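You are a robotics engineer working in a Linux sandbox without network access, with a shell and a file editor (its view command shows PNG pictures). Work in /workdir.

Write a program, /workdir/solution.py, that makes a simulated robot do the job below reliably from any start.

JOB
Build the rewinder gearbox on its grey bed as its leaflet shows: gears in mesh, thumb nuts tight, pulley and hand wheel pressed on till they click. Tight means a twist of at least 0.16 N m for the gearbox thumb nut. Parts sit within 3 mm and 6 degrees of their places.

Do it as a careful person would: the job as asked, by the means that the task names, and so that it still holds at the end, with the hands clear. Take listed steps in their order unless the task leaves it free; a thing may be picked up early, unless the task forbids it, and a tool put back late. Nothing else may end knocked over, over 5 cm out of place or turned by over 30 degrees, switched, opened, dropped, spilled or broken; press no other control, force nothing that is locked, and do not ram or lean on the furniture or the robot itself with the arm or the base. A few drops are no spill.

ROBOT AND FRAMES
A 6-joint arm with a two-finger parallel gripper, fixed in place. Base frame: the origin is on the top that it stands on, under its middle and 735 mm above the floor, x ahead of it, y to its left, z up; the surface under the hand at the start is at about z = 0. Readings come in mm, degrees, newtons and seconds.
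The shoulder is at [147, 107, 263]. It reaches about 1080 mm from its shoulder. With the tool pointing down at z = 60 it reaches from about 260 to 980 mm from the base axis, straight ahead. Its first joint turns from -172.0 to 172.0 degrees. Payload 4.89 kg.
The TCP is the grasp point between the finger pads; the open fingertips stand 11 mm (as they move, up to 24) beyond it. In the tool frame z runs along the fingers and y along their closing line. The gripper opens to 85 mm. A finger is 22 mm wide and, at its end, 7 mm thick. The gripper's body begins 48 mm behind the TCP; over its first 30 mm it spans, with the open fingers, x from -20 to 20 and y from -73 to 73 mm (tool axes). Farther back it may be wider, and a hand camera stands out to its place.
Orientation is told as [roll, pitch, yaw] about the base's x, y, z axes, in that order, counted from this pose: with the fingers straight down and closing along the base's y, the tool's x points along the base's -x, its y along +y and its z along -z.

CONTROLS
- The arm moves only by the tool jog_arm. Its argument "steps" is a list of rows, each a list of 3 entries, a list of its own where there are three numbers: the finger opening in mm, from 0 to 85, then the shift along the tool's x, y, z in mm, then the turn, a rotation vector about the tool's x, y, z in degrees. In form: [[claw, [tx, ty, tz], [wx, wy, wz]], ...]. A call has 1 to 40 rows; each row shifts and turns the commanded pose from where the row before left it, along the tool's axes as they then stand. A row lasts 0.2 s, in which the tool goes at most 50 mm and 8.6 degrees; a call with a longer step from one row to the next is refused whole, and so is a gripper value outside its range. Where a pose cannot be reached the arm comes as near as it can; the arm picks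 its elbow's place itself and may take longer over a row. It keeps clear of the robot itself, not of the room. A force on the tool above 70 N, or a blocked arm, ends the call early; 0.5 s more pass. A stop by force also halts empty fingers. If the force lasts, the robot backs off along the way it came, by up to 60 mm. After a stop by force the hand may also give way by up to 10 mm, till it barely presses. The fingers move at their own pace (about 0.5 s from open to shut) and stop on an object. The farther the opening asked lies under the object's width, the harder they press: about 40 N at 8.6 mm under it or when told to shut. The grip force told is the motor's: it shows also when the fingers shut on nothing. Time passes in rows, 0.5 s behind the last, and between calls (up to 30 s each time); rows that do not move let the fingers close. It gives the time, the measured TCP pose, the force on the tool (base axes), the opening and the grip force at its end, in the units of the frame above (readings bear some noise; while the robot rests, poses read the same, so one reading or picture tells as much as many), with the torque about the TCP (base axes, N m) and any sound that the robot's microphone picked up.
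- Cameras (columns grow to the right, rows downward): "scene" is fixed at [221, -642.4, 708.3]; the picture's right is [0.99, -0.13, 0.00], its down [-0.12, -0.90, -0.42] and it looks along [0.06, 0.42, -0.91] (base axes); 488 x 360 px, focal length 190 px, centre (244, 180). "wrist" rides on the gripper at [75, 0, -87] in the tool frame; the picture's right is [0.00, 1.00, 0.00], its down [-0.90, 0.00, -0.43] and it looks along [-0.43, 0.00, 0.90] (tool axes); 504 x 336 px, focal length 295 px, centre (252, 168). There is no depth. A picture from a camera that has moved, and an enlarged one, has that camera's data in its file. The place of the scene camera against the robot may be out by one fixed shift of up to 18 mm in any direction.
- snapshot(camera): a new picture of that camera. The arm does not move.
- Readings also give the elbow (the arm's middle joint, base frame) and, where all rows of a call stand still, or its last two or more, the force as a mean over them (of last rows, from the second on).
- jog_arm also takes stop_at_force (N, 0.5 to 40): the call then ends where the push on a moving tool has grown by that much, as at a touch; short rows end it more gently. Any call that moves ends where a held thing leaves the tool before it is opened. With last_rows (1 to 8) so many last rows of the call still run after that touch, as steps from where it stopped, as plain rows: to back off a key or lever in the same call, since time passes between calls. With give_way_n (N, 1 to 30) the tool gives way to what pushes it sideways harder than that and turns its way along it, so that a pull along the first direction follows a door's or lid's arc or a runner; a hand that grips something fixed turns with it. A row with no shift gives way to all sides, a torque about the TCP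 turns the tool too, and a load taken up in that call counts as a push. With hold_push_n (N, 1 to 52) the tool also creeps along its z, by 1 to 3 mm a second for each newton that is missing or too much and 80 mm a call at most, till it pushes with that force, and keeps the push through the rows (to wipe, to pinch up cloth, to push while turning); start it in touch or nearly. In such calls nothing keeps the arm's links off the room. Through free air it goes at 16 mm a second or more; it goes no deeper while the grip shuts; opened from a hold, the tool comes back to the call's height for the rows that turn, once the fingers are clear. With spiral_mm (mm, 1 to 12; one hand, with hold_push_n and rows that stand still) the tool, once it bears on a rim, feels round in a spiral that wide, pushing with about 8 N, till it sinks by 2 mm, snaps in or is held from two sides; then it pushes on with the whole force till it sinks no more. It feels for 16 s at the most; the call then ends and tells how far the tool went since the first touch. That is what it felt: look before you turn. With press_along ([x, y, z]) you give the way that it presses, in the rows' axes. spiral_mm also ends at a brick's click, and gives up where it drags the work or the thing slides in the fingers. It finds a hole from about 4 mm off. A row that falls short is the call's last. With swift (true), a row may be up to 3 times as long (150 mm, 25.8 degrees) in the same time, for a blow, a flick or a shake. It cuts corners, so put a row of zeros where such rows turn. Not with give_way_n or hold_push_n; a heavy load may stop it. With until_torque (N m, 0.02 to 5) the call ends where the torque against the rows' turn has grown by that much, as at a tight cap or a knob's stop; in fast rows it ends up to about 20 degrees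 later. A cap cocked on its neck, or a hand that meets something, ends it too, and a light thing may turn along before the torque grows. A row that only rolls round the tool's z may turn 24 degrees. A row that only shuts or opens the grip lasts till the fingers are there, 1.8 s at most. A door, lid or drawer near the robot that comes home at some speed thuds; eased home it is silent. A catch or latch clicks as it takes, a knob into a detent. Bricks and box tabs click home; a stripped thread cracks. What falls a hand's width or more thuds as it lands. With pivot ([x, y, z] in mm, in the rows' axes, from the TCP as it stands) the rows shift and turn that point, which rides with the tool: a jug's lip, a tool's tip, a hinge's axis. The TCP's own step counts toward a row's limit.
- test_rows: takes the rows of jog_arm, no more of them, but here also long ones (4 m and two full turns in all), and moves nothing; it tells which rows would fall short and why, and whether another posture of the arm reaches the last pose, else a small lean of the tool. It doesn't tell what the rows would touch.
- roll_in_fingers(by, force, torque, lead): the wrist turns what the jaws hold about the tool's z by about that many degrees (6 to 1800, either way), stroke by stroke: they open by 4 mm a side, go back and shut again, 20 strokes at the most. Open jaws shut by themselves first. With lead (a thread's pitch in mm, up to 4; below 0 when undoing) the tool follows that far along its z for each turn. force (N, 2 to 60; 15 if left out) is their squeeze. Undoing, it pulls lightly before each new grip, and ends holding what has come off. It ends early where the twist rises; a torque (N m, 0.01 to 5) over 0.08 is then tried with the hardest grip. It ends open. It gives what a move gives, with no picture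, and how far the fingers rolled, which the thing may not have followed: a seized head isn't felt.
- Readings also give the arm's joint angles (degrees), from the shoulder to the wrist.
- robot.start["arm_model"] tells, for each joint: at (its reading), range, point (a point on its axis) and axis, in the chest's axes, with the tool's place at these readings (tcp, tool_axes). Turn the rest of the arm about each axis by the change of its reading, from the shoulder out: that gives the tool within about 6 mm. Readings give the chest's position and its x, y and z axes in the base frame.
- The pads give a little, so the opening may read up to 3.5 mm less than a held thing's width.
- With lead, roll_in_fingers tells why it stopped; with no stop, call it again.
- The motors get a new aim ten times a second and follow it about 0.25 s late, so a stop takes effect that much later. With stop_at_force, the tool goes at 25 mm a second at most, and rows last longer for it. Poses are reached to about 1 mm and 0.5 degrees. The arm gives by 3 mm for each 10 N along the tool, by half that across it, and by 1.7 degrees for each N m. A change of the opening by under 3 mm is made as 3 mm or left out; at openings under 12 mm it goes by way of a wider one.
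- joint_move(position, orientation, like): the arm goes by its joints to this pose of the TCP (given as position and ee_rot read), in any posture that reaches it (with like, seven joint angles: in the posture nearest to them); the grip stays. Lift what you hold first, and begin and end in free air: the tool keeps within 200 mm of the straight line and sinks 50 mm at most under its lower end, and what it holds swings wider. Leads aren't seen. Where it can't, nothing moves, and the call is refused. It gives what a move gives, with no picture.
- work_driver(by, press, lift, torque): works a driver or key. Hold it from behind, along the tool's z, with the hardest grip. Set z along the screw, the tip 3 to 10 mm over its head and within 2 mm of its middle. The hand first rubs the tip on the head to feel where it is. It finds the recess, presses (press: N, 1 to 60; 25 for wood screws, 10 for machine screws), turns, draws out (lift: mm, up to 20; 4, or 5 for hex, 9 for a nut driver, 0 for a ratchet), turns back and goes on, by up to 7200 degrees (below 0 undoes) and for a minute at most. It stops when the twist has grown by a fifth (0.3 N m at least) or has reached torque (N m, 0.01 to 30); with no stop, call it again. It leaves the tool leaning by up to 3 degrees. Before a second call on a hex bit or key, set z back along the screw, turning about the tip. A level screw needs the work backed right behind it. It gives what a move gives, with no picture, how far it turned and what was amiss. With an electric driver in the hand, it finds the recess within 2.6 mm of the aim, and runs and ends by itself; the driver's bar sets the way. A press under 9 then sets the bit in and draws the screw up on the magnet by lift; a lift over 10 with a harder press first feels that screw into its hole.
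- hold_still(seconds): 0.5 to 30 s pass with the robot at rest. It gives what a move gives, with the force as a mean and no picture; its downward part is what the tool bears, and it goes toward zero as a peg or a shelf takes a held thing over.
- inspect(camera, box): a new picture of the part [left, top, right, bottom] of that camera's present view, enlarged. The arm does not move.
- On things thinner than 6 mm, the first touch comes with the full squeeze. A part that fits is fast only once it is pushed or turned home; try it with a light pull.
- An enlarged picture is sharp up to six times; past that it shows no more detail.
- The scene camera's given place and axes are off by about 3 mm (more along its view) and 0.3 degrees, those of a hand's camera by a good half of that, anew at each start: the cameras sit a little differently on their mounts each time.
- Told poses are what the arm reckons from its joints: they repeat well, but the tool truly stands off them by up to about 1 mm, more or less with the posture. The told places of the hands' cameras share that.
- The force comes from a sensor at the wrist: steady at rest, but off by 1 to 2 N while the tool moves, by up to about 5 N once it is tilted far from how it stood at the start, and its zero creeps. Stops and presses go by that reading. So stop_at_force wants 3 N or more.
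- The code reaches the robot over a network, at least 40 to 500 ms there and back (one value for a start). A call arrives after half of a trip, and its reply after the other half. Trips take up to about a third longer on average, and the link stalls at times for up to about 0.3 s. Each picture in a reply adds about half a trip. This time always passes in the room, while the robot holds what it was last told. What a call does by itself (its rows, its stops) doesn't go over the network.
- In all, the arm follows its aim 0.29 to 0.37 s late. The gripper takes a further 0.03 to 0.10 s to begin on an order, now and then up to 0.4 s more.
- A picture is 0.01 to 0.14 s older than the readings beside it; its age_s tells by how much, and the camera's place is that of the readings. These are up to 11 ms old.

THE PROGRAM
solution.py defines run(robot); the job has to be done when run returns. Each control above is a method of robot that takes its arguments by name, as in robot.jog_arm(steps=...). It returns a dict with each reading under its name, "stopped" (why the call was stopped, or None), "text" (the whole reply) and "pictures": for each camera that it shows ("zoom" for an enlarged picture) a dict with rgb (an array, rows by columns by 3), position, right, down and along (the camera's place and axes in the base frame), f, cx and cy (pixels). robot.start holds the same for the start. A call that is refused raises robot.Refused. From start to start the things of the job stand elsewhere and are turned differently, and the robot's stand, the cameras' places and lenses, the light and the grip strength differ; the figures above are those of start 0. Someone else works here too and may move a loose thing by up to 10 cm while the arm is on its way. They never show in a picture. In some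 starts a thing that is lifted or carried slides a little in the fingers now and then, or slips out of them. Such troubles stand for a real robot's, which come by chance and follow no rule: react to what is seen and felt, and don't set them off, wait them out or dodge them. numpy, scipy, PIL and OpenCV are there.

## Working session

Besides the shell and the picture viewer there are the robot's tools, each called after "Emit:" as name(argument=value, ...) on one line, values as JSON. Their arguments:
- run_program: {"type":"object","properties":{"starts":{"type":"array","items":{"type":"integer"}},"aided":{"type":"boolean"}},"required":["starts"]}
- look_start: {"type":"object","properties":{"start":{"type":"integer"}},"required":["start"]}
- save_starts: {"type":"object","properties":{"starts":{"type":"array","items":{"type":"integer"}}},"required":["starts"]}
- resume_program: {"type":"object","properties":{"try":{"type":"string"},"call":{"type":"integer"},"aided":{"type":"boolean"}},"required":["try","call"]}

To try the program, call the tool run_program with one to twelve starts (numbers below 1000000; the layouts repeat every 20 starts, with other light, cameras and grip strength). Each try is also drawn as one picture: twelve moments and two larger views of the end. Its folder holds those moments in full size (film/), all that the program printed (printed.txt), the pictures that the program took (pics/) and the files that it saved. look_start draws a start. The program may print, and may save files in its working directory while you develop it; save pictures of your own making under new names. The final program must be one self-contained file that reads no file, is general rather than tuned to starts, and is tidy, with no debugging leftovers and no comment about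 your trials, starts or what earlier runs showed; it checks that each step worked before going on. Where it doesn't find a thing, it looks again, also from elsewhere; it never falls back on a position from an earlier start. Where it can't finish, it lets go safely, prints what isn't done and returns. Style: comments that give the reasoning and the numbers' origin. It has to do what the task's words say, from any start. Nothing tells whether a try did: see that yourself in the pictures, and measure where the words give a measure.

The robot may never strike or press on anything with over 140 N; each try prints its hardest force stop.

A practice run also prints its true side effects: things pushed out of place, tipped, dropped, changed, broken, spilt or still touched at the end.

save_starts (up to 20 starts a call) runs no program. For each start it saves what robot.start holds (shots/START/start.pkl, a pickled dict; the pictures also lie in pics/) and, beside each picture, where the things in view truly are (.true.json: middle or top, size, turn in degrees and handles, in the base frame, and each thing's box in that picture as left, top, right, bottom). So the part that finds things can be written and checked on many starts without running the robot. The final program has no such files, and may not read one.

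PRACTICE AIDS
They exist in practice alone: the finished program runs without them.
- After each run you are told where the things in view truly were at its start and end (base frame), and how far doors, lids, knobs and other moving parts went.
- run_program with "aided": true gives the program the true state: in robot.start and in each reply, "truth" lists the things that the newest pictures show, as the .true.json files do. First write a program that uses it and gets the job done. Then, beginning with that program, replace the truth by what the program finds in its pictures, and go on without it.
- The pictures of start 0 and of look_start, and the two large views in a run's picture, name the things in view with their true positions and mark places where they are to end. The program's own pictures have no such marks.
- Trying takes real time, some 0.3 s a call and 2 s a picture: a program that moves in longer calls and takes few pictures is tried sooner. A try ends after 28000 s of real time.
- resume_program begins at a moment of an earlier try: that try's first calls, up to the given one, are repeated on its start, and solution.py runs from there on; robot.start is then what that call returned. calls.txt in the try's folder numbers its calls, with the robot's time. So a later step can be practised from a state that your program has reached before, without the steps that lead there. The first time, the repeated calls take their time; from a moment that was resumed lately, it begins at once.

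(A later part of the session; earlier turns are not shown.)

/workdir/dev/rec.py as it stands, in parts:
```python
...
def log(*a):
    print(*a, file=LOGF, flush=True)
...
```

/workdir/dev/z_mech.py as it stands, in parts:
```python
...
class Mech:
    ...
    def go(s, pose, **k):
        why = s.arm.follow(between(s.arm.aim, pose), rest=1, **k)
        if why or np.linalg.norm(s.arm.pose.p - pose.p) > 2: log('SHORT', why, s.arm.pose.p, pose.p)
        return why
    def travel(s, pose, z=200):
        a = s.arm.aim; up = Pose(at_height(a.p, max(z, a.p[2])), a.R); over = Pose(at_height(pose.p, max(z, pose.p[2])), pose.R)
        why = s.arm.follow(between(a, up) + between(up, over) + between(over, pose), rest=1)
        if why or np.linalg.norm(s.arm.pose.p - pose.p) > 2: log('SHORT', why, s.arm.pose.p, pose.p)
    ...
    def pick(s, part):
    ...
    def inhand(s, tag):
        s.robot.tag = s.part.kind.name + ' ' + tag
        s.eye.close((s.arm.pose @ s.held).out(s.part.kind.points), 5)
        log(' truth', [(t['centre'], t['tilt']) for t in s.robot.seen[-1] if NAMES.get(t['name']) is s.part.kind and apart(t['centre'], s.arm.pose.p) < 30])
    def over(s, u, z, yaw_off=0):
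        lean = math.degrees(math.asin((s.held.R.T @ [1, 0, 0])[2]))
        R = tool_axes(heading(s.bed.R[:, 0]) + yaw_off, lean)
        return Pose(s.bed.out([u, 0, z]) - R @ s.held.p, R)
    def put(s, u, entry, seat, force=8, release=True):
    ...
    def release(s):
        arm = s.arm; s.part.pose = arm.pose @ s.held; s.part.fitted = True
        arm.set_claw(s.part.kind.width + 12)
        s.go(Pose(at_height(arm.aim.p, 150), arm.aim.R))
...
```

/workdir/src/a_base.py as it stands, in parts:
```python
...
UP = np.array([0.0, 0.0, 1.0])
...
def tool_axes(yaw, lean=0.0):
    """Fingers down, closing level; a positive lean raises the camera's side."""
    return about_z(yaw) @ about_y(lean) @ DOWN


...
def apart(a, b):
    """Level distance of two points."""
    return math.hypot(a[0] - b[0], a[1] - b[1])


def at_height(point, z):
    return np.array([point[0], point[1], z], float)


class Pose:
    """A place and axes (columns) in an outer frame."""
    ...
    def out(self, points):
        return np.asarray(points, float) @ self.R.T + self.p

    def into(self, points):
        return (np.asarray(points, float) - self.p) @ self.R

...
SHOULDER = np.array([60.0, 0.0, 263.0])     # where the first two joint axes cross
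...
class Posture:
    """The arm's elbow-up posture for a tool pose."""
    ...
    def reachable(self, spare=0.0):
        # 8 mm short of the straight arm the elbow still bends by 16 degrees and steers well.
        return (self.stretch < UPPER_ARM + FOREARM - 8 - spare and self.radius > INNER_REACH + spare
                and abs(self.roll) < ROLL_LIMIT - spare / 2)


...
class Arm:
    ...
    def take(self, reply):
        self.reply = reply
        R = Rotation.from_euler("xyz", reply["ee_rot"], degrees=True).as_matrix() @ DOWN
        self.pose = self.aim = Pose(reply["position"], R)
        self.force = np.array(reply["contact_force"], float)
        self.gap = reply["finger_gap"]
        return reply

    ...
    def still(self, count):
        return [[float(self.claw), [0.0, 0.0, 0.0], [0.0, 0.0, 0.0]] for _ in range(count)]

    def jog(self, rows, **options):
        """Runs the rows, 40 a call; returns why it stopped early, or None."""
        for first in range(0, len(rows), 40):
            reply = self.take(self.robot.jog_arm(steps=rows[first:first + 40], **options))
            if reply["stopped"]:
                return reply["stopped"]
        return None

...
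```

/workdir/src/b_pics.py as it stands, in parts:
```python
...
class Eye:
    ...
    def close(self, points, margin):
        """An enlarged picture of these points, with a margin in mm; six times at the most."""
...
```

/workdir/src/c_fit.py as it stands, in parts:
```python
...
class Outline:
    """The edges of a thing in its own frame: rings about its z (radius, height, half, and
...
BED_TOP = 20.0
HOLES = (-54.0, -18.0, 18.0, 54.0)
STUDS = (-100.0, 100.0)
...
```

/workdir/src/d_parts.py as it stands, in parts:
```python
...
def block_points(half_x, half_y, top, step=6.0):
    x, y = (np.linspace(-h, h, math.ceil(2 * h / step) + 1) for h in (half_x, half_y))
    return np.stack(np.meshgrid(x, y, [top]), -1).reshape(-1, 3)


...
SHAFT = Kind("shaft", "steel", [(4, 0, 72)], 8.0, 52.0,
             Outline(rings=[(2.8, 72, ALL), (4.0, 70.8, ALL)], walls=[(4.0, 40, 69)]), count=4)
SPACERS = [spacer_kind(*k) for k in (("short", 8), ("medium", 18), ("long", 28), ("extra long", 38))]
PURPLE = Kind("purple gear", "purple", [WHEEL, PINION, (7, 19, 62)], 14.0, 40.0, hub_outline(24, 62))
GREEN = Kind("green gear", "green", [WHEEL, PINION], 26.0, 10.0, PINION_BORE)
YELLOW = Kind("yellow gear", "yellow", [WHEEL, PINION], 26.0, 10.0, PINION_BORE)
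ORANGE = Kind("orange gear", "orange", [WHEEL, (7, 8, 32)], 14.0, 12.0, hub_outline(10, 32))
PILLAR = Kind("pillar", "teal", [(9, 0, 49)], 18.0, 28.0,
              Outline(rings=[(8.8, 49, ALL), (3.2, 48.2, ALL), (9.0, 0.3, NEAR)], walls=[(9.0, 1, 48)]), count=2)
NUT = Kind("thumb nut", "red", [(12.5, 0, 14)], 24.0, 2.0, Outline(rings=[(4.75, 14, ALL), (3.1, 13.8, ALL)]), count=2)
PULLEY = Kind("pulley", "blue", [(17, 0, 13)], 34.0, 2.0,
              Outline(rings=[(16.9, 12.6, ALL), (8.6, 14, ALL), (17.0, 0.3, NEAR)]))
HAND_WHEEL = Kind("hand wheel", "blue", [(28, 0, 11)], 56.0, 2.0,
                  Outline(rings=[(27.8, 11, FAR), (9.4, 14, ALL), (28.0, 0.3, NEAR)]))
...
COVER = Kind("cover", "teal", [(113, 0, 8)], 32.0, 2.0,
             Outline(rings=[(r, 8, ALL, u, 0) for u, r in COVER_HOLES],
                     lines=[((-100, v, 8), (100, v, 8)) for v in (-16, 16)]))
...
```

```bash
cd /workdir && cat src/c_fit.py src/d_parts.py src/f_room.py
```

```text
# ---------------------------------------------------------------- fitting edges

ALL, NEAR, FAR = 0, 1, -1       # which half of a ring can be seen, as from the camera


class Outline:
    """The edges of a thing in its own frame: rings about its z (radius, height, half, and
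    optionally x, y), round walls (radius, from, to) and straight lines (start, end)."""

    def __init__(self, rings=(), walls=(), lines=()):
        self.rings, self.walls, self.lines = rings, walls, lines

    def edges(self, pose, view):
        """Points on the edges that the view shows, with their directions."""
        eye = pose.into(view.camera.p)
        points, ways = [], []
        for radius, z, half, *middle in self.rings:
            a = np.linspace(0, 2 * math.pi, int(np.clip(8 * radius, 32, 90)), endpoint=False)
            out = np.stack([np.cos(a), np.sin(a), 0 * a], 1)
            ring = radius * out + [*(middle or (0, 0)), z]
            facing = (out * unit(eye - ring)).sum(1)
            seen = np.ones(len(a), bool) if half == ALL else facing > 0.04 if half == NEAR else facing < -0.02
            points.append(ring[seen])
            ways.append(np.cross(UP, out)[seen])
        lines = [(np.array(a, float), np.array(b, float)) for a, b in self.lines]
        for radius, low, high in self.walls:
            off = math.hypot(eye[0], eye[1])
            if off > 2 * radius:
                for side in (-1, 1):
                    rim = radius * along(heading(eye) + side * math.degrees(math.acos(radius / off)))
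                    lines.append((rim + UP * low, rim + UP * high))
        for a, b in lines:
            count = int(np.clip(np.linalg.norm(b - a) / 1.5, 3, 40))
            points.append(np.linspace(a, b, count))
            ways.append(np.tile(unit(b - a), (count, 1)))
        points, ways = pose.out(np.concatenate(points)), np.concatenate(ways) @ pose.R.T
        seen = view.shows(points)
        points, ways = points[seen], ways[seen]
        pixels = view.project(points)
        run = unit(view.project(points + 0.01 * ways) - pixels + 1e-12)
        return points, pixels, run[:, ::-1] * [1, -1]


def edge_score(view, pixels, normals, blur):
    """0 to 1 for each point: how clearly an edge runs there in the expected direction."""
    s = view.edge_strength(pixels, normals, blur) - 1.5 * view.edge_strength(pixels, normals[..., ::-1] * [1, -1], blur)
    s = np.maximum(s, 0)
    return s / (s + 3)


def slide(view, outline, pose, span, ways=np.eye(3)[:2]):
    """Shifts the outline along two directions, by up to span mm, to where it meets most edges."""
    score = 0.0
    for last in (False, True):
        points, pixels, normals = outline.edges(pose, view)
        if len(points) < 12:
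            return pose, 0.0
        scale = view.scale(points.mean(0))
        step = 0.8 / scale if last else max(span / 18, 1.0 / scale)
        ticks = np.arange(-math.ceil(span / step), math.ceil(span / step) + 1) * step
        shifts = np.stack(np.meshgrid(ticks, ticks), -1).reshape(-1, 2)
        rate = np.stack([view.project(points + way) - pixels for way in ways])
        blur = 1.0 if last else min(3.0, max(1.0, round(0.6 * step * scale)))
        scores = edge_score(view, pixels + np.tensordot(shifts, rate, 1), normals, blur).mean(1)
        pose, score, span = pose.shifted(shifts[scores.argmax()] @ ways), scores.max(), 1.5 * step
    return pose, score


def refine(views, outline, pose, freedom, reaches=(4, 3, 2, 2)):
    """Least-squares fit of the outline to the nearest edges, within reaches (pixels).
    freedom lists (shift, turn) pairs in the base frame, each as large as is thought likely.
    Returns the pose and the share of the outline that lies on an edge."""
    shifts, turns = (np.array([k[i] for k in freedom], float) for i in (0, 1))
    start, amount, share = pose, np.zeros(len(freedom)), 0.0
    for reach in reaches:
        rates, offsets, weights = [], [], []
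        for view in views:
            points, pixels, normals = outline.edges(pose, view)
            if len(points) < 6:
                continue
            ticks = np.arange(-reach - 0.25, reach + 0.3, 0.25)
            s = view.edge_strength(pixels[:, None] + normals[:, None] * ticks[:, None], normals[:, None], 1.0)
            crest = (s[:, 1:-1] >= s[:, :-2]) & (s[:, 1:-1] > s[:, 2:])
            merit = np.where(crest, s[:, 1:-1] * np.exp(-(ticks[1:-1] / reach) ** 2), 0)
            strength = merit.max(1)
            offsets.append(ticks[1:-1][merit.argmax(1)])
            weights.append(np.where(strength > 2.2, strength / (strength + 4), 0))
            moved = [points + 0.01 * (shift + np.cross(np.radians(spin), points - pose.p)) for shift, spin in zip(shifts, turns)]
            rates.append(np.stack([((view.project(m) - pixels) * normals).sum(1) / 0.01 for m in moved], 1))
        if not rates:
            return start, 0.0
        rate, offset, weight = np.concatenate(rates), np.concatenate(offsets), np.concatenate(weights)
        change = np.zeros(len(freedom))
        for tolerance in (reach, reach / 2, 0.7, 0.7):
            # Neighbouring points share their errors, so each counts as 2 px uncertain.
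            w = weight / (1 + ((offset - rate @ change) / tolerance) ** 2) / 2.0 ** 2
            change = np.linalg.solve(rate.T @ (rate * w[:, None]) + np.eye(len(amount)), rate.T @ (w * offset) - amount)
        amount += change
        pose = Pose(start.p + amount @ shifts, turn(amount @ turns) @ start.R)
        share = np.mean((weight > 0) & (np.abs(offset - rate @ change) < 1.2))
    return pose, share


NONE = np.zeros(3)
ON_BENCH = [([5, 0, 0], NONE), ([0, 5, 0], NONE)]
YAW_FREE = [(NONE, [0, 0, 3])]
HEIGHT_FREE = [([0, 0, 2], NONE)]


# ---------------------------------------------------------------- the bed

# Measured from pictures. The bed's frame: x along the holes from the purple gear's place to the
# orange one's, y toward the leaflet, z from the bench.
BED_TOP = 20.0
HOLES = (-54.0, -18.0, 18.0, 54.0)
STUDS = (-100.0, 100.0)
STUD_TOP = 90.0
BORE_TOP = BED_TOP - 1.0     # under the faint chamfer begins the dark bore, the edge that shows best
HOLE = Outline(rings=[(4.05, BORE_TOP, ALL)])
BED_HOLES = Outline(rings=[(*ring, u, 0.0) for u in HOLES for ring in HOLE.rings])


def bar_kernel(angle, step, parts):
    """A raster pattern of rectangles (half length, half width, weight), turned by the angle."""
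    size = math.hypot(*np.max(parts, 0)[:2]) // step * step
    q = np.abs(level_grid(Pose(NONE), size, size, step) @ about_z(angle))
    kernel = np.zeros(q.shape[:2], np.float32)
    for half_u, half_v, weight in parts:
        kernel[(q[..., 0] <= half_u) & (q[..., 1] <= half_v)] = weight
    for sign in (1, -1):
        kernel[kernel * sign > 0] /= max(np.abs(kernel[kernel * sign > 0]).sum(), 1e-9)
    return kernel


def best_bar(mask, grid, step, parts):
    """Where and at what angle a pattern of rectangles matches a mask best: (score, pose)."""
    best = (-1.0, None)
    for angle in range(0, 180, 4):
        match = cv2.filter2D(mask, -1, bar_kernel(angle, step, parts), borderType=cv2.BORDER_CONSTANT)
        at = np.unravel_index(match.argmax(), match.shape)
        if match[at] > best[0]:
            best = (float(match[at]), Pose(grid[at], about_z(angle)))
    return best


def hole_contrast(view, bed, span, twist):
    """Shifts and turns the bed till four dark spots lie at its holes: (contrast, pose)."""
    light = np.log(cv2.GaussianBlur(view.rgb.mean(2), (0, 0), max(0.6, 1.2 * view.scale(bed.p))) + 4)
    ticks = np.linspace(-span, span, 25)
    shifts = np.stack([*np.meshgrid(ticks, ticks), np.zeros((25, 25))], -1).reshape(-1, 1, 3)
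    spots = np.array([[u + du, dv, BED_TOP] for u in HOLES for du, dv in ((0, 0), (-10, 0), (10, 0), (0, -10), (0, 10))])
    best = (-1.0, bed)
    for angle in np.linspace(-twist, twist, 9):
        pose = Pose(bed.p, about_z(angle) @ bed.R)
        value = sample(light, view.project(pose.out(spots) + shifts)).reshape(-1, 4, 5)
        contrast = value[..., 1:].min(2) - value[..., 0]
        contrast = (contrast.min(1) + contrast.mean(1)) / 2
        if contrast.max() > best[0]:
            best = (float(contrast.max()), pose.shifted(shifts[contrast.argmax(), 0]))
    return best


def spot_bed(view, wood):
    """The bed in an overview: a dark grey 256 x 68 mm bar with four holes. None if it isn't there."""
    c = against_wood(view, wood)
    grey = (np.abs(c[..., 0] + 0.24) < 0.16) & (np.abs(c[..., 1] - 0.38) < 0.2) & (c[..., 2] < -0.1) & (c[..., 2] > -1.5)
    grid = level_grid(Pose([560, 0, 8]), 480, 720, 4)
    mask = sample(grey.astype(np.float32), view.project(grid)) * view.shows(grid)
    score, bed = best_bar(mask.astype(np.float32), grid, 4, [(150, 56, -1), (134, 40, 0), (126, 32, 1)])
    if score < 0.5:
        return None
    contrast, bed = hole_contrast(view, Pose(at_height(bed.p, 0), bed.R), 14, 5)
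    return bed if contrast > 0.2 else None


def label_side(view, bed):
    """Above 0 if the bed's white lettering lies toward its -y, as it has to."""
    ink = []
    for side in (-1, 1):
        grid = level_grid(bed @ Pose([0, 26 * side, 6]), 45, 5, 0.5)
        strip = sample(view.rgb.mean(2), view.project(grid))
        ink.append(np.diff(cv2.GaussianBlur(strip, (0, 0), 1), axis=1).std() / strip.mean())
    return ink[0] - ink[1]


def calibrate(eye, views, bed):
    """Finds the camera's true mount and the bed's place together, from the holes as seen with the
    hand turned several ways. Returns the bed and the error that is left, in mm."""
    sights = []
    for view in views:
        rough, _ = slide(view, BED_HOLES, hole_contrast(view, bed, 9, 2)[1], 1.5)
        rough, _ = refine([view], BED_HOLES, rough, ON_BENCH + YAW_FREE)
        for u in HOLES:
            hole, share = refine([view], HOLE, rough @ Pose([u, 0, 0]), ON_BENCH, (2, 2))
            if share > 0.4:
                sights.append((view, u, view.project(hole.raised(BORE_TOP).p)))
    if len({view for view, _, _ in sights}) < 4:
        return bed, math.inf

    def apply(x):
        eye.mount = MOUNT @ Pose(x[:3], turn(x[3:6]))
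        return Pose(bed.p + x[6:9], about_z(x[9]) @ bed.R)

    def errors(x):
        pose = apply(x)
        misses = [(view.on_level(pixel, pose.p[2] + BORE_TOP) - pose.out([u, 0, 0]))[:2] for view, u, pixel in sights]
        # A sighting is good to 0.1 mm; the mount is off by some 2 mm and 0.2 degrees.
        return np.concatenate([np.ravel(misses) / 0.1, x[:3] / 2.0, x[3:6] / 0.2])

    result = least_squares(errors, np.zeros(10), loss="soft_l1")
    return apply(result.x), 0.1 * float(np.sqrt(np.mean(result.fun[:-6] ** 2)))


# ---------------------------------------------------------------- the parts

def disc_points(radius, z):
    """Points about 6 mm apart on a level disc."""
    rings = [[[0.0, 0.0, z]]]
    for r in np.arange(radius, 2, -7.0):
        a = np.linspace(0, 2 * math.pi, max(8, int(r * 1.2)), endpoint=False)
        rings.append(np.stack([r * np.cos(a), r * np.sin(a), z + 0 * a], 1))
    return np.concatenate(rings)


def stack_points(stack):
    """Points on the tops and sides of a stack of discs (radius, from, to)."""
    points = []
    for radius, low, high in stack:
        rim = disc_points(radius, 0.0)[1:1 + max(8, int(radius * 1.2))]
        points += [disc_points(radius, high)] + [rim + UP * z for z in np.arange(low, high - 2, 9.0)]
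    return np.concatenate(points)


def block_points(half_x, half_y, top, step=6.0):
    x, y = (np.linspace(-h, h, math.ceil(2 * h / step) + 1) for h in (half_x, half_y))
    return np.stack(np.meshgrid(x, y, [top]), -1).reshape(-1, 3)


class Kind:
    """A kind of part. Its frame lies in the middle of its foot. stack is its shape as discs
    (radius, from, to); it is gripped where it is `width` wide, with the fingertips at height `tips`."""

    def __init__(self, name, colour, stack, width, tips, outline, count=1):
        self.name, self.colour, self.stack, self.count = name, colour, stack, count
        self.width, self.tips, self.outline = width, tips, outline
        self.radius, self.height = np.max(stack, 0)[[0, 2]]
        self.points = stack_points(stack)


def spacer_kind(name, h):
    outline = Outline(rings=[(7.3, h, ALL), (4.2, h - 0.8, ALL), (7.5, 0.3, NEAR)], walls=[(7.5, 1, h - 1)])
    return Kind(name + " spacer", "white", [(7.5, 0, h)], 15.0, max(2.0, h - 22.0), outline)


def hub_outline(low, h):
    return Outline(rings=[(4.2, h - 0.8, ALL), (6.0, h, ALL), (7.0, h - 1, FAR)], walls=[(7.0, low, h - 2)])


# All sizes were measured from enlarged pictures. The fingers take 20 mm of a part's length where
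# it has so much, and keep 2 mm over the bench or over a gear's big wheel.
WHEEL, PINION = (25.5, 0, 8), (13.5, 8, 19)
PINION_BORE = Outline(rings=[(4.2, 18.2, ALL), (5.0, 19, FAR)])
SHAFT = Kind("shaft", "steel", [(4, 0, 72)], 8.0, 52.0,
             Outline(rings=[(2.8, 72, ALL), (4.0, 70.8, ALL)], walls=[(4.0, 40, 69)]), count=4)
SPACERS = [spacer_kind(*k) for k in (("short", 8), ("medium", 18), ("long", 28), ("extra long", 38))]
PURPLE = Kind("purple gear", "purple", [WHEEL, PINION, (7, 19, 62)], 14.0, 40.0, hub_outline(24, 62))
GREEN = Kind("green gear", "green", [WHEEL, PINION], 26.0, 10.0, PINION_BORE)
YELLOW = Kind("yellow gear", "yellow", [WHEEL, PINION], 26.0, 10.0, PINION_BORE)
ORANGE = Kind("orange gear", "orange", [WHEEL, (7, 8, 32)], 14.0, 12.0, hub_outline(10, 32))
PILLAR = Kind("pillar", "teal", [(9, 0, 49)], 18.0, 28.0,
              Outline(rings=[(8.8, 49, ALL), (3.2, 48.2, ALL), (9.0, 0.3, NEAR)], walls=[(9.0, 1, 48)]), count=2)
NUT = Kind("thumb nut", "red", [(12.5, 0, 14)], 24.0, 2.0, Outline(rings=[(4.75, 14, ALL), (3.1, 13.8, ALL)]), count=2)
PULLEY = Kind("pulley", "blue", [(17, 0, 13)], 34.0, 2.0,
              Outline(rings=[(16.9, 12.6, ALL), (8.6, 14, ALL), (17.0, 0.3, NEAR)]))
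HAND_WHEEL = Kind("hand wheel", "blue", [(28, 0, 11)], 56.0, 2.0,
                  Outline(rings=[(27.8, 11, FAR), (9.4, 14, ALL), (28.0, 0.3, NEAR)]))
HAND_WHEEL.points = np.concatenate([HAND_WHEEL.points, stack_points([(6, 11, 38)]) + [20, 0, 0]])     # its handle
COVER_HOLES = ((-100, 3.3), (-54, 7.5), (-18, 4.4), (18, 4.4), (54, 7.5), (100, 3.3))
COVER = Kind("cover", "teal", [(113, 0, 8)], 32.0, 2.0,
             Outline(rings=[(r, 8, ALL, u, 0) for u, r in COVER_HOLES],
                     lines=[((-100, v, 8), (100, v, 8)) for v in (-16, 16)]))
COVER.points = block_points(112, 16, 8)
RACK = Kind("rack", "black", [(72, 0, 20)], 36.0, 0.0, None)
RACK.points = block_points(70, 18, 20)
RACK_HOLES, RACK_FLOOR = (-51.0, -17.0, 17.0, 51.0), 4.0


class Part:
    def __init__(self, kind, pose):
        self.kind, self.pose, self.fitted = kind, pose, False

    @property
    def points(self):
        return self.pose.out(self.kind.points)


# ---------------------------------------------------------------- keeping clear

def hand_boxes(gap):
    """The hand as boxes in the tool's axes, mirrored in y: corner, corner and the room to leave."""
    tip, g = tip_reach(gap), gap / 2
    return np.array([
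        (-11, g, tip - 20, 11, g + 8, tip, 0),                          # fingertips
        (-11, g, tip - 37, 11, g + 17, tip - 20, 1),                    # rest of the pads
        (-20, g, tip - 57, 20, g + 32, tip - 37, 2),                    # finger links
        (-20, min(g, 9), -49, 20, 68, max(tip - 57, -48), 3),           # knuckles
        (-20, 0, -78, 20, 73, -48, 3),                                  # body, as described
        (-40, 0, -200, 40, 63, -78, 6),
        (40, 0, -104, 96, 46, -68, 6),                                  # camera
    ], float)


def box_distance(q, low, high):
    """Signed distance of points to boxes."""
    d = np.maximum(low - q[:, None], q[:, None] - high)
    return np.linalg.norm(np.maximum(d, 0), axis=2) + np.minimum(d.max(2), 0)


def clearance(tool, gap, points, load=None):
    """The least room in mm between the robot, with what it holds (points in the tool's axes),
    and the points; 40 stands for plenty."""
    room, q = 40.0, tool.into(points)
    near = q[(np.abs(q[:, 0] - 28) < 115) & (np.abs(q[:, 1]) < 120) & (q[:, 2] < 65) & (q[:, 2] > -245)]
    if len(near):
        boxes = hand_boxes(gap)
        near[:, 1] = np.abs(near[:, 1])
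        low = np.where((boxes[:, :3] == 0) & [False, True, False], -99, boxes[:, :3])
        room = min(room, (box_distance(near, low, boxes[:, 3:6]) - boxes[:, 6]).min())
    if load is not None:
        room = min(room, box_distance(q, load.min(0), load.max(0)).min())
    tall = points[points[:, 2] > 110]
    if len(tall):
        posture = Posture(tool)
        middle = posture.forearm_end + WRIST_ASIDE * along(posture.swing + 90)
        joints = [posture.wrist, middle, *np.linspace(posture.forearm_end, posture.elbow, 5)]
        # The wrist's housings reach 65 mm from their joints.
        room = min(room, np.linalg.norm(tall[:, None] - joints, axis=2).min() - 70)
    return room


def tent_points(half_width, half_depth, height, step=14.0):
    x, t = np.meshgrid(np.arange(-half_width, half_width + 1, step), np.linspace(-1, 1, int(2 * height / step) // 2 * 2 + 1))
    return np.stack([x, t * half_depth, (1 - np.abs(t)) * height], -1).reshape(-1, 3)


LEAFLET = (210.0, 96.0, 265.0)      # a tent card: half width, half depth, height


class Bench:
    """What is known to stand on the bench."""

    def __init__(self, bed):
        self.bed, self.parts, self.leaflet = bed, [], None
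        self.fixed = bed.out(np.concatenate([block_points(134, 34, 6), block_points(112, 16, BED_TOP)]
                                            + [stack_points([(3, BED_TOP, STUD_TOP)]) + [u, 0, 0] for u in STUDS]))

    def add(self, points):
        self.fixed = np.concatenate([self.fixed, points])

    def points(self, without=()):
        return np.concatenate([self.fixed] + [part.points for part in self.parts if part not in without])

    def loose(self, kind):
        return [part for part in self.parts if part.kind is kind and not part.fitted]
```

```bash
cd /workdir && cat dev/z_mech.py dev/z_m1.py dev/z_m2.py dev/z_m3.py dev/z_survey.py dev/rec.py dev/dl.py dev/pm.py dev/build.py
```

```text
NAMES = {'steel shaft': SHAFT, 'short gear spacer': SPACERS[0], 'medium gear spacer': SPACERS[1], 'long gear spacer': SPACERS[2], 'extra long gear spacer': SPACERS[3],
         'purple gear wheel': PURPLE, 'green gear wheel': GREEN, 'yellow gear wheel': YELLOW, 'orange gear wheel': ORANGE, 'cover pillar': PILLAR, 'gearbox cover': COVER,
         'gearbox thumb nut': NUT, 'belt pulley': PULLEY, 'hand wheel': HAND_WHEEL}
S5 = [('steel shaft', 414, -129, 4, 0), ('steel shaft', 442, -148, 4, 0), ('steel shaft', 471, -166, 4, 0), ('steel shaft', 499, -185, 4, 0), ('short gear spacer', 378, -185, 0, 0), ('medium gear spacer', 448, -63, 0, 0),
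      ('long gear spacer', 340, -133, 0, 0), ('extra long gear spacer', 394, -267, 0, 0), ('purple gear wheel', 510, -517, 0, 0), ('green gear wheel', 311, -219, 0, 0), ('yellow gear wheel', 678, -551, 0, 0),
      ('orange gear wheel', 267, -120, 0, 0), ('cover pillar', 640, -498, 0, 0), ('cover pillar', 524, -241, 0, 0), ('gearbox cover', 297, -461, 0, -26), ('gearbox thumb nut', 700, -454, 0, 0), ('gearbox thumb nut', 879, -448, 0, 0),
      ('belt pulley', 838, -594, 0, 0), ('hand wheel', 746, -612, 0, 2)]
class Mech:
    def __init__(s, robot):
        s.robot = robot; s.arm = Arm(robot); s.eye = Eye(s.arm)
        s.arm.claw = min(85, max(0, s.arm.gap))
        s.eye.mount = MOUNT @ Pose(MOUNT.R.T @ (np.array([75.03, -2.55, -87.68]) - MOUNT.p), turn([0.23, -0.09, 0.08]))
        s.bed = Pose([558.2, -339.1, 2.0], about_z(-44.95))
        s.bench = Bench(s.bed)
        s.bench.add(Pose([711, -184, 0], about_z(-45)).out(tent_points(*LEAFLET)))
        s.bench.parts = [Part(NAMES[n], Pose([x, y, z + 1], about_z(a))) for n, x, y, z, a in S5] + [Part(RACK, Pose([456, -157, 0], about_z(-33)))]
    def go(s, pose, **k):
        why = s.arm.follow(between(s.arm.aim, pose), rest=1, **k)
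        if why or np.linalg.norm(s.arm.pose.p - pose.p) > 2: log('SHORT', why, s.arm.pose.p, pose.p)
        return why
    def travel(s, pose, z=200):
        a = s.arm.aim; up = Pose(at_height(a.p, max(z, a.p[2])), a.R); over = Pose(at_height(pose.p, max(z, pose.p[2])), pose.R)
        why = s.arm.follow(between(a, up) + between(up, over) + between(over, pose), rest=1)
        if why or np.linalg.norm(s.arm.pose.p - pose.p) > 2: log('SHORT', why, s.arm.pose.p, pose.p)
    def grasp(s, part, yaw, lean=0):
        k = part.kind; R = tool_axes(yaw, lean)
        return Pose(part.pose.p + UP * (k.tips + 11 * abs(math.sin(math.radians(lean))) * (k.tips < 15)) - R[:, 2] * tip_reach(k.width), R)
    def pick(s, part):
        k = part.kind; arm = s.arm; pts = s.bench.points([part]); pts = pts[np.linalg.norm(pts[:, :2] - part.pose.p[:2], axis=1) < 330]
        op = k.width + 12; best = None
        yaws = range(0, 360, 10) if k is not COVER else heading(part.pose.R[:, 0]) + np.array([0, 180])
        for lean in (0, 15):
            for yaw in yaws:
                g = s.grasp(part, yaw, lean); po = Posture(g)
                if not po.reachable() or not Posture(Pose(at_height(g.p, 200) - 45 * g.R[:, 0], g.R)).reachable(): continue
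                c = min(clearance(g.raised(dz), op, pts) for dz in (0, 20, 50, 100))
                sc = min(c, 12) - abs(lean) - abs(po.roll) / 100
                if best is None or sc > best[0]: best = (sc, yaw, lean, c)
        _, yaw, lean, c = best
        log('PICK', k.name, best); s.robot.tag = k.name + ' look'
        g = s.grasp(part, yaw, lean); arm.claw = 85.
        s.travel(Pose(at_height(g.p, 200) - 40 * tool_axes(yaw)[:, 0] * (lean == 0), g.R))
        s.eye.wide()
        for t in s.robot.seen[-1]:
            if NAMES.get(t['name']) is k and 5 < apart(t['centre'], part.pose.p) < 130 and k.count == 1:
                log('MOVED', t); part.pose = Pose(at_height(t['centre'], 1), about_z(t['yaw'])); return s.pick(part)
        v1 = s.eye.close(part.points, 6)
        pose, sc = slide(v1, k.outline, part.pose, 4)
        free = ON_BENCH + (YAW_FREE if k is COVER else [])
        pose, share = refine([v1], k.outline, pose, free)
        log(' fit1', pose.p, round(sc, 2), round(share, 2)); part.pose = pose
        if k is COVER: yaw = yaw + wrap(heading(pose.R[:, 0]) - yaw, 180)
        g = s.grasp(part, yaw, lean)
        s.go(g.raised(k.height - k.tips + 25)); s.robot.tag = k.name + ' hover'
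        v2 = s.eye.close(part.points if k is not SHAFT else part.pose.out([[0, 0, 72], [0, 0, 45]]), 8)
        p2, sc = slide(v2, k.outline, pose, 2.5, np.array([[0, 0, 1.], g.R[:, 1]]))
        pose, share = refine([v1, v2], k.outline, Pose(pose.p + UP * (p2.p[2] - pose.p[2]), pose.R), free + HEIGHT_FREE)
        log(' fit2', p2.p, pose.p, round(sc, 2), round(share, 2)); part.pose = pose
        g = s.grasp(part, yaw, lean)
        arm.set_claw(op)
        s.go(g, stop_at_force=8)
        arm.set_claw(max(0, k.width - 10))
        s.held = arm.pose.inverse() @ part.pose; s.part = part
        log(' gripped', arm.gap, s.held.p)
        s.go(arm.aim.raised(30)); s.inhand('lifted')
    def inhand(s, tag):
        s.robot.tag = s.part.kind.name + ' ' + tag
        s.eye.close((s.arm.pose @ s.held).out(s.part.kind.points), 5)
        log(' truth', [(t['centre'], t['tilt']) for t in s.robot.seen[-1] if NAMES.get(t['name']) is s.part.kind and apart(t['centre'], s.arm.pose.p) < 30])
    def over(s, u, z, yaw_off=0):
        lean = math.degrees(math.asin((s.held.R.T @ [1, 0, 0])[2]))
        R = tool_axes(heading(s.bed.R[:, 0]) + yaw_off, lean)
        return Pose(s.bed.out([u, 0, z]) - R @ s.held.p, R)
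    def put(s, u, entry, seat, force=8, release=True):
        arm = s.arm; k = s.part.kind
        s.travel(s.over(u, entry + 6)); s.inhand('over')
        log('PUT', k.name, u)
        end = s.over(u, seat - 2.5)
        for i in range(4):
            why = s.go(end, stop_at_force=force + 4 * i)
            z = s.bed.into((arm.pose @ s.held).p)
            log('  foot at', z - [u, 0, 0], 'want', seat, 'F', s.bed.R.T @ arm.force)
            if z[2] < seat + 2: break
            if k in (GREEN, YELLOW, ORANGE) and z[2] < seat + 12:
                s.go(arm.aim.raised(2)); end = s.over(u, seat - 2.5, 5 * (i + 1)); s.go(Pose(arm.aim.p, end.R))
        if release: s.release()
    def release(s):
        arm = s.arm; s.part.pose = arm.pose @ s.held; s.part.fitted = True
        arm.set_claw(s.part.kind.width + 12)
        s.go(Pose(at_height(arm.aim.p, 150), arm.aim.R))
def run(robot):
    robot = Rec(robot)
    try:
        m = Mech(robot)
        STEPS(m)
    except Exception:
        traceback.print_exc(file=sys.stdout)
    robot.save(mount=(m.eye.mount.p, m.eye.mount.R))
def STEPS(m):
    L = m.bench.loose
    for u in HOLES:
        m.pick(L(SHAFT)[-1]); m.put(u, 20, 4)
    for u, k in zip(HOLES, SPACERS):
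        m.pick(L(k)[0]); m.put(u, 76, 20)
    for u, k, z in zip(HOLES, (PURPLE, GREEN, YELLOW, ORANGE), (28, 38, 48, 58)):
        m.pick(L(k)[0]); m.put(u, 76, z)
def STEPS(m):
    L = m.bench.loose; arm = m.arm; arm.claw = 85.
    for p in m.bench.parts[:12]: p.fitted = True; p.pose = m.bed
    for u in STUDS:
        m.pick(L(PILLAR)[0]); m.put(u, 90, 20)
    m.pick(L(COVER)[0]); m.put(0, 92, 69)
    m.robot.tag = 'built'; arm.claw = 85.
    m.go(Pose(m.bed.p + UP * 190, tool_axes(45))); m.eye.close(m.bed.out([[-110, 0, 80], [110, 0, 80]]), 20)
    m.pick(L(NUT)[0])
    m.travel(m.over(100, 97)); m.inhand('over')
    m.go(m.over(100, 76), stop_at_force=5)
    log('foot', m.bed.into((arm.pose @ m.held).p))
    m.inhand('on')
    for i in range(3):
        r = arm.take(m.robot.roll_in_fingers(by=720, force=15, torque=0.2, lead=1.0))
        log(r['text']); log('foot', m.bed.into((arm.pose @ m.held).p)); m.inhand('rolled')
def brief(r): return {k: r[k] for k in r if k not in ('text', 'joint angles', 'elbow', 'chest position', 'chest axes', 'pictures', 'truth', 'clock')}
def STEPS(m):
    L = m.bench.loose; arm = m.arm; arm.claw = 37.6
    for p in m.bench.parts[:16]: p.fitted = True; p.pose = m.bed
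    m.part = m.bench.parts[15]; m.held = Pose([0, 0, 24], DOWN)
    for i in range(2):
        r = arm.take(m.robot.roll_in_fingers(by=720, force=15, torque=0.22, lead=1.0)); m.inhand('rolled')
    m.release()
    m.pick(L(NUT)[0])
    m.travel(m.over(-100, 97)); m.inhand('over')
    m.go(m.over(-100, 76), stop_at_force=8)
    log('foot', m.bed.into((arm.pose @ m.held).p)); m.inhand('on')
    arm.jog(arm.still(3), hold_push_n=8, spiral_mm=3)
    log('foot', m.bed.into((arm.pose @ m.held).p)); m.inhand('spiral')
    for i in range(2):
        r = arm.take(m.robot.roll_in_fingers(by=1800, force=15, torque=0.22, lead=1.0)); m.inhand('rolled')
    m.release()
    for k, u in ((PULLEY, -54), (HAND_WHEEL, 54)):
        m.pick(L(k)[0])
        m.travel(m.over(u, 97)); m.inhand('over')
        for f in (6, 12, 20, 30, 40):
            m.go(m.over(u, 66), stop_at_force=f)
            log('foot', f, m.bed.into((arm.pose @ m.held).p), arm.force); m.inhand('on')
        m.release()
    m.robot.tag = 'built'; arm.claw = 85.
    m.go(Pose(m.bed.p + UP * 190, tool_axes(45))); m.eye.close(m.bed.out([[-110, 0, 80], [110, 0, 80]]), 20)
def run(robot):
    robot = Rec(robot)
    arm = Arm(robot); eye = Eye(arm)
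    def go(pose, arc=False):
        why = arm.follow(between(arm.pose, pose, arc), rest=1)
        if why or np.linalg.norm(arm.pose.p - pose.p) > 3: log('SHORT', why, arm.pose.p, pose.p)
    extra = {}
    try:
        go(Pose(at_height(arm.pose.p, 400), arm.pose.R))
        first = heading(arm.pose.p - SHOULDER)
        robot.tag = 'over'
        for azimuth in sorted((-60, -30, 0, 30, 60), key=lambda a: abs(a - first)):
            go(Pose(at_height(SHOULDER + 400 * along(azimuth), 400), tool_axes(azimuth, -5)), True)
            view = eye.wide()
            wood = wood_chroma(view)
            bed = None if wood is None else spot_bed(view, wood)
            if bed is not None: break
        eye.wood = wood
        log('bed', bed.p, heading(bed.R[:, 0]), wood)
        swing = Posture(Pose(bed.p, DOWN)).swing
        views = []
        robot.tag = 'cal'
        for roll, z, lean in ((0, 200, 0), (-70, 130, 0), (-140, 130, 0), (-70, 150, 22), (0, 130, 0), (70, 130, 0), (140, 130, 0), (70, 190, 0)):
            R = tool_axes(swing - roll, lean)
            cam = R @ MOUNT.p
            sight = R @ np.array([-math.sin(math.radians(17)), 0, math.cos(math.radians(17))])
            p = at_height(bed.p, BED_TOP) - sight * (z + cam[2] - BED_TOP) / -sight[2] - cam
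            go(Pose(p, R))
            views.append(eye.close(bed.out([[u, 0, BED_TOP] for u in (-54, 54)]), 32))
            if len(views) == 1:
                c, bed = hole_contrast(views[0], bed, 12, 4); log('contrast', c, bed.p, heading(bed.R[:, 0]))
        bed, rms = calibrate(eye, views, bed)
        bed, rms = calibrate(eye, views, bed)
        sides = [label_side(v, bed) for v in views]
        if np.median(sides) < 0: bed = Pose(bed.p, about_z(180) @ bed.R)
        print('bed', bed.p, round(heading(bed.R[:, 0]), 2), 'rms', round(rms, 3), eye.mount.p, round(np.min(np.array(sides) * np.sign(np.median(sides))), 3))
        extra = dict(bed=(bed.p, bed.R), mount=(eye.mount.p, eye.mount.R), wood=wood)
        robot.tag = 'survey'
        go(Pose(at_height(arm.pose.p, 310), arm.pose.R))
        cells = level_grid(bed @ Pose([0, -50, 0]), 560, 320, 40).reshape(-1, 3)
        r = np.hypot(*(cells - SHOULDER)[:, :2].T); q = bed.into(cells)
        cells = cells[(r > 170) & (r < 1020) & ~((np.abs(q[:, 0]) < 210) & (q[:, 1] > 150))]
        options = []
        for radius, lean in ((300, 22), (420, 22), (540, 22), (650, 22), (720, 12), (800, 0), (860, -8)):
            for azimuth in np.arange(-100, 101, 3000 / radius):
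                pose = Pose(at_height(SHOULDER + radius * along(azimuth), 310), tool_axes(azimuth, lean))
                po = Posture(pose)
                if po.reachable(10) and max(bed.into(k)[1] for k in (pose.p, po.wrist, po.forearm_end)) < 240:
                    v = eye.blind(pose)
                    options.append((pose, v.shows(cells, 15) & (unit(v.camera.p - cells)[:, 2] > 0.78)))
        need = np.full(len(cells), 2); n = 0
        while options:
            gains = np.array([(need[k[1]] ** 2).sum() for k in options])
            if max(gains) < 8: break
            pose, seen = options.pop(int(np.argmax(gains / [600 + apart(k[0].p, arm.pose.p) for k in options])))
            if not arm.allows(between(arm.pose, pose, True)):
                log('not allowed', pose.p); continue
            go(pose, True); eye.wide(); n += 1
            need[seen] = np.maximum(need[seen] - 1, 0)
            options = [k for k in options if apart(k[0].p, pose.p) > 90]
        print(n, 'views', np.bincount(need))
    except Exception:
        traceback.print_exc(file=sys.stdout)
    robot.save(**extra)
# ---- dev recorder
import pickle, sys, time, traceback
np.set_printoptions(precision=2, suppress=True, linewidth=170)
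LOGF = open('dev.txt', 'w')
def log(*a):
    print(*a, file=LOGF, flush=True)
class Rec:
    def __init__(s, robot):
        s.r = robot; s.start = robot.start; s.Refused = robot.Refused; s.n = 0; s.last = robot.start; s.pics = []; s.tag = ''; s.truth = {}
        s.seen = [robot.start.get('truth')]
        if 'wrist' not in (s.start.get('pictures') or {}): s.start = dict(s.start, pictures=robot.snapshot(camera='wrist')['pictures'])
    def __getattr__(s, name):
        f = getattr(s.r, name)
        def call(**k):
            r = f(**k); s.n += 1
            if 'position' in r:
                s.last = r
                o = {a: b for a, b in k.items() if a != 'steps'}
                log(f"  #{s.n} {name} {len(k.get('steps', []))}r {o or ''} t={r['clock']:.0f} p={r['position']} rot={r['ee_rot']} F={r['contact_force']} T={r['wrist_torque']} gap={r['finger_gap']}/{r['finger_force']}", (r['stopped'] or '')[:90],
                    *[f'{a}={r[a]}' for a in r if a not in ('stopped', 'text', 'clock', 'position', 'ee_rot', 'contact_force', 'wrist_torque', 'finger_gap', 'finger_force', 'joint angles', 'elbow', 'chest position', 'chest axes', 'pictures', 'truth', "joints allow a turn about the tool's z of")])
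            for cam, p in (r.get('pictures') or {}).items():
                q = dict(p); q['rgb'] = cv2.imencode('.png', np.asarray(p['rgb'], np.uint8))[1]
                s.pics.append(dict(n=s.n, tag=s.tag, pic=q, pos=s.last['position'], gap=s.last['finger_gap'], truth=r.get('truth'), cam=cam))
                if r.get('truth'): s.seen.append(r['truth'])
                log(f'  #{s.n} {name} {s.tag}')
            return r
        return call
    def save(s, **extra):
        pickle.dump(dict(pics=s.pics, truth0=s.start.get('truth'), **extra), open('log.pkl', 'wb'))
import glob,pickle,sys,numpy as np,cv2
from mont import mont
np.set_printoptions(precision=2,suppress=True,linewidth=170)
src=''.join(open(f).read() for f in sorted(glob.glob('/workdir/src/[a-y]_*.py')))
exec(compile(src,'src','exec'),globals())
class FEye(Eye):
    def __init__(s): s.mount=MOUNT; s.lens=dict(f=294.8,cx=252.,cy=168.); s.wood=None
def mkview(eye,l):
    p=l['pic']; R=Rotation.from_matrix(np.stack([p['right'],p['down'],p['along']],1)).as_matrix()@MOUNT.R.T
    return View(eye,p,Pose(l['pos'],R),l['gap'])
def load(r): return pickle.load(open(f'/workdir/runs/{r}/log.pkl','rb'))
def bgr(v,g=1.0): return np.clip(v.rgb[...,::-1]*g,0,255).astype(np.uint8).copy()
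def loadrec(r):
    d=pickle.load(open(glob.glob(f'/workdir/runs/{r}')[0]+'/log.pkl','rb'))
    eye=FEye()
    if 'mount' in d: eye.mount=Pose(*d['mount'])
    eye.wood=d.get('wood'); d['eye']=eye
    if 'bed' in d: d['bed']=Pose(*d['bed'])
    vs=[]
    for l in d['pics']:
        if l['cam']=='scene': continue
        l['pic']['rgb']=cv2.imdecode(l['pic']['rgb'],1); v=mkview(eye,l); v.tag=l['tag']; v.n=l['n']; v.truth=l['truth']; vs.append(v)
    eye.lens={k:d['pics'][0]['pic'][k] for k in ('f','cx','cy')}
    d['views']=vs
    return d
def draw(im,v,outline,pose,col=(0,255,255)):
    _,px,_=outline.edges(pose,v)
    for x,y in px:
        if 0<=x<504 and 0<=y<336: im[int(y),int(x)]=col
    return im
def surv(s): return loadrec(f'01[23]_start{s}')
def alltruth(d):
    T=[]
    for tr in [d['truth0']]+[l['truth'] for l in d['pics']]:
        for t in tr or []:
            if not any(k['name']==t['name'] and apart(k['centre'],t['centre'])<4 for k in T): T.append(t)
    return T
JOB=('gear','shaft','pillar','cover','nut','pulley','hand wheel')
def isjob(t): return any(k in t['name'] for k in JOB) and 'leaflet' not in t['name']
import sys; sys.path.insert(0,'/workdir/dev')
from dl import *
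import re
d=loadrec(sys.argv[1]); pat=sys.argv[2]; cols=int(sys.argv[3]); sc=float(sys.argv[4]); lo,hi=(map(int,sys.argv[5].split('-')) if len(sys.argv)>5 else (0,99999))
ims=[]
for v in d['views']:
    if re.search(pat,v.tag) and lo<=v.n<=hi:
        im=bgr(v,1.25); cv2.putText(im,f'{v.n} {v.tag}',(3,22),0,0.4/sc if sc<0.8 else 0.5,(0,255,255),2 if sc<0.6 else 1); ims.append(im)
print(len(ims)); mont(ims[:60],cols,sc)
import glob,sys
src=''.join(open(f).read() for f in sorted(glob.glob('/workdir/src/[a-y]_*.py')))
for a in sys.argv[1:]:
    src+='\n\n'+open(f'/workdir/dev/{a}.py').read()
open('/workdir/solution.py','w').write(src)
compile(src,'solution.py','exec'); print(len(src.splitlines()),'lines')
```

View /workdir/start0/pics/000_scene.png

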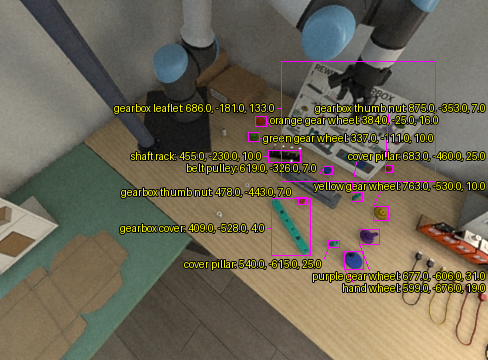

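```bash
cd /workdir && python - <<'E'
import re
s=open('src/c_fit.py').read()
s=s.replace("BED_TOP = 20.0","BED_TOP = 22.0").replace("BORE_TOP = BED_TOP - 1.0 ","BORE_TOP = BED_TOP - 1.2 ").replace("[[0, 26 * side, 6]]","[[0, 26 * side, 8]]").replace("Pose([0, 26 * side, 6])","Pose([0, 26 * side, 8])")
open('src/c_fit.py','w').write(s)
s=open('src/f_room.py').read()
s=s.replace("block_points(134, 34, 6)","block_points(134, 34, 8)")
open('src/f_room.py','w').write(s)
s=open('src/d_parts.py').read()
s=s.replace('34.0, 2.0,\n              Outline(rings=[(16.9','34.0, 0.3,\n              Outline(rings=[(16.9')
open('src/d_parts.py','w').write(s)
s=open('dev/z_mech.py').read()
s=s.replace("Pose([558.2, -339.1, 2.0]","Pose([558.2, -339.1, 0.2]").replace(" or not Posture(Pose(at_height(g.p, 200) - 45 * g.R[:, 0], g.R)).reachable()"," or not Posture(Pose(at_height(g.p, 130), g.R)).reachable()")
s=s.replace("s.travel(Pose(at_height(g.p, 200) - 40 * tool_axes(yaw)[:, 0] * (lean == 0), g.R))","far = apart(g.p, SHOULDER) > 860\n        s.travel(Pose(at_height(g.p, 200 - 70 * far) - 40 * tool_axes(yaw)[:, 0] * (lean == 0 and not far), g.R), 200 - 60 * far)")
s=s.replace("s.travel(s.over(u, entry + 6))","s.travel(s.over(u, entry + 6), 150 if k is not SHAFT else 200)")
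open('dev/z_mech.py','w').write(s)
E
cat > dev/z_m4.py <<'E'
def STEPS(m):
    L = m.bench.loose; arm = m.arm
    for u in HOLES:
        m.pick(L(SHAFT)[-1]); m.put(u, 22, 6)
    for u, k in zip(HOLES, SPACERS):
        m.pick(L(k)[0]); m.put(u, 78, 22)
    for u, k, z in zip(HOLES, (PURPLE, GREEN, YELLOW, ORANGE), (30, 40, 50, 60)):
        m.pick(L(k)[0]); m.put(u, 78, z)
    for u in STUDS:
        m.pick(L(PILLAR)[0]); m.put(u, 90, 22)
    m.pick(L(COVER)[0]); m.put(0, 92, 71)
    for u in STUDS:
        m.pick(L(NUT)[0])
        m.travel(m.over(u, 97), 150); m.inhand('over')
        m.go(m.over(u, 80), stop_at_force=6)
        log('foot', m.bed.into((arm.pose @ m.held).p)); m.inhand('on')
        arm.jog(arm.still(3), hold_push_n=8, spiral_mm=3); log(arm.reply['text'])
        log('foot', m.bed.into((arm.pose @ m.held).p)); m.inhand('spiral')
        for i in range(4):
            r = arm.take(m.robot.roll_in_fingers(by=1800, force=15, torque=0.22, lead=1.0)); log(r['text']); arm.claw = arm.gap; m.inhand('rolled')
            if r['fingers rolled'] < 1700: break
        m.release()
    for k, u in ((PULLEY, -54), (HAND_WHEEL, 54)):
        m.pick(L(k)[0])
        m.travel(m.over(u, 97), 150); m.inhand('over')
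        for f in (6, 12, 20, 30, 40):
            m.go(m.over(u, 66), stop_at_force=f); log(arm.reply['text'])
            log('foot', f, m.bed.into((arm.pose @ m.held).p), arm.force); m.inhand('on')
        m.release()
    m.robot.tag = 'built'; arm.claw = 85.
    m.go(Pose(m.bed.p + UP * 190, tool_axes(45))); m.eye.close(m.bed.out([[-110, 0, 80], [110, 0, 80]]), 20)
E
python dev/build.py rec z_mech z_m4
```

```text
885 lines
```

Emit:
run_program(starts=[5], aided=true)

```text
start 5: the program ran to its end; ended at 602 s after 328 calls; force stops 0; side effects: none; picture: runs/018_start5/film.png
truly, at the start (base frame, mm): purple gear wheel middle [510.0, -517.0, 31.0], turned -162.0 degrees; green gear wheel middle [311.0, -219.0, 10.0], turned -60.0 degrees; long gear spacer middle [340.0, -133.0, 14.0], turned -26.0 degrees; yellow gear wheel middle [678.0, -551.0, 10.0], turned 117.0 degrees; extra long gear spacer middle [394.0, -267.0, 19.0], turned -45.0 degrees; orange gear wheel middle [267.0, -120.0, 16.0], turned 31.0 degrees; cover pillar middle [640.0, -498.0, 25.0], turned -40.0 degrees; cover pillar middle [524.0, -241.0, 25.0], turned 66.0 degrees; gearbox cover middle [297.0, -461.0, 4.0], turned -26.0 degrees; gearbox thumb nut middle [700.0, -454.0, 7.0], turned 53.0 degrees; gearbox thumb nut middle [879.0, -448.0, 7.0], turned -88.0 degrees; belt pulley middle [838.0, -594.0, 7.0], turned 106.0 degrees; hand wheel middle [746.0, -612.0, 19.0], turned 2.0 degrees; gearbox leaflet middle [711.0, -184.0, 133.0], turned -45.0 degrees
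truly, at the end (base frame, mm): purple gear wheel middle [408.0, -316.0, 31.0], turned -166.0 degrees; steel shaft middle [571.0, -352.0, 42.0], turned -34.0 degrees; green gear wheel middle [502.0, -353.0, 13.0], turned 77.0 degrees; steel shaft middle [471.0, -166.0, 40.0], turned -33.0 degrees; yellow gear wheel middle [571.0, -353.0, 60.0], turned 134.0 degrees; steel shaft middle [520.0, -301.0, 42.0], turned -34.0 degrees; orange gear wheel middle [597.0, -378.0, 76.0], turned 50.0 degrees; cover pillar middle [488.0, -268.0, 47.0], turned -56.0 degrees; cover pillar middle [629.0, -410.0, 47.0], turned -39.0 degrees; gearbox cover middle [418.0, -338.0, 59.0], turned -135.0 degrees; gearbox thumb nut middle [487.0, -268.0, 89.0], turned -128.0 degrees; gearbox thumb nut middle [629.0, -410.0, 92.0], turned -143.0 degrees; belt pulley middle [520.0, -301.0, 73.0], turned -89.0 degrees; hand wheel middle [597.0, -378.0, 100.0], turned 101.0 degrees; gearbox leaflet middle [711.0, -184.0, 133.0], turned -45.0 degrees; shaft rack middle [456.0, -157.0, 10.0], turned -33.0 degrees
```

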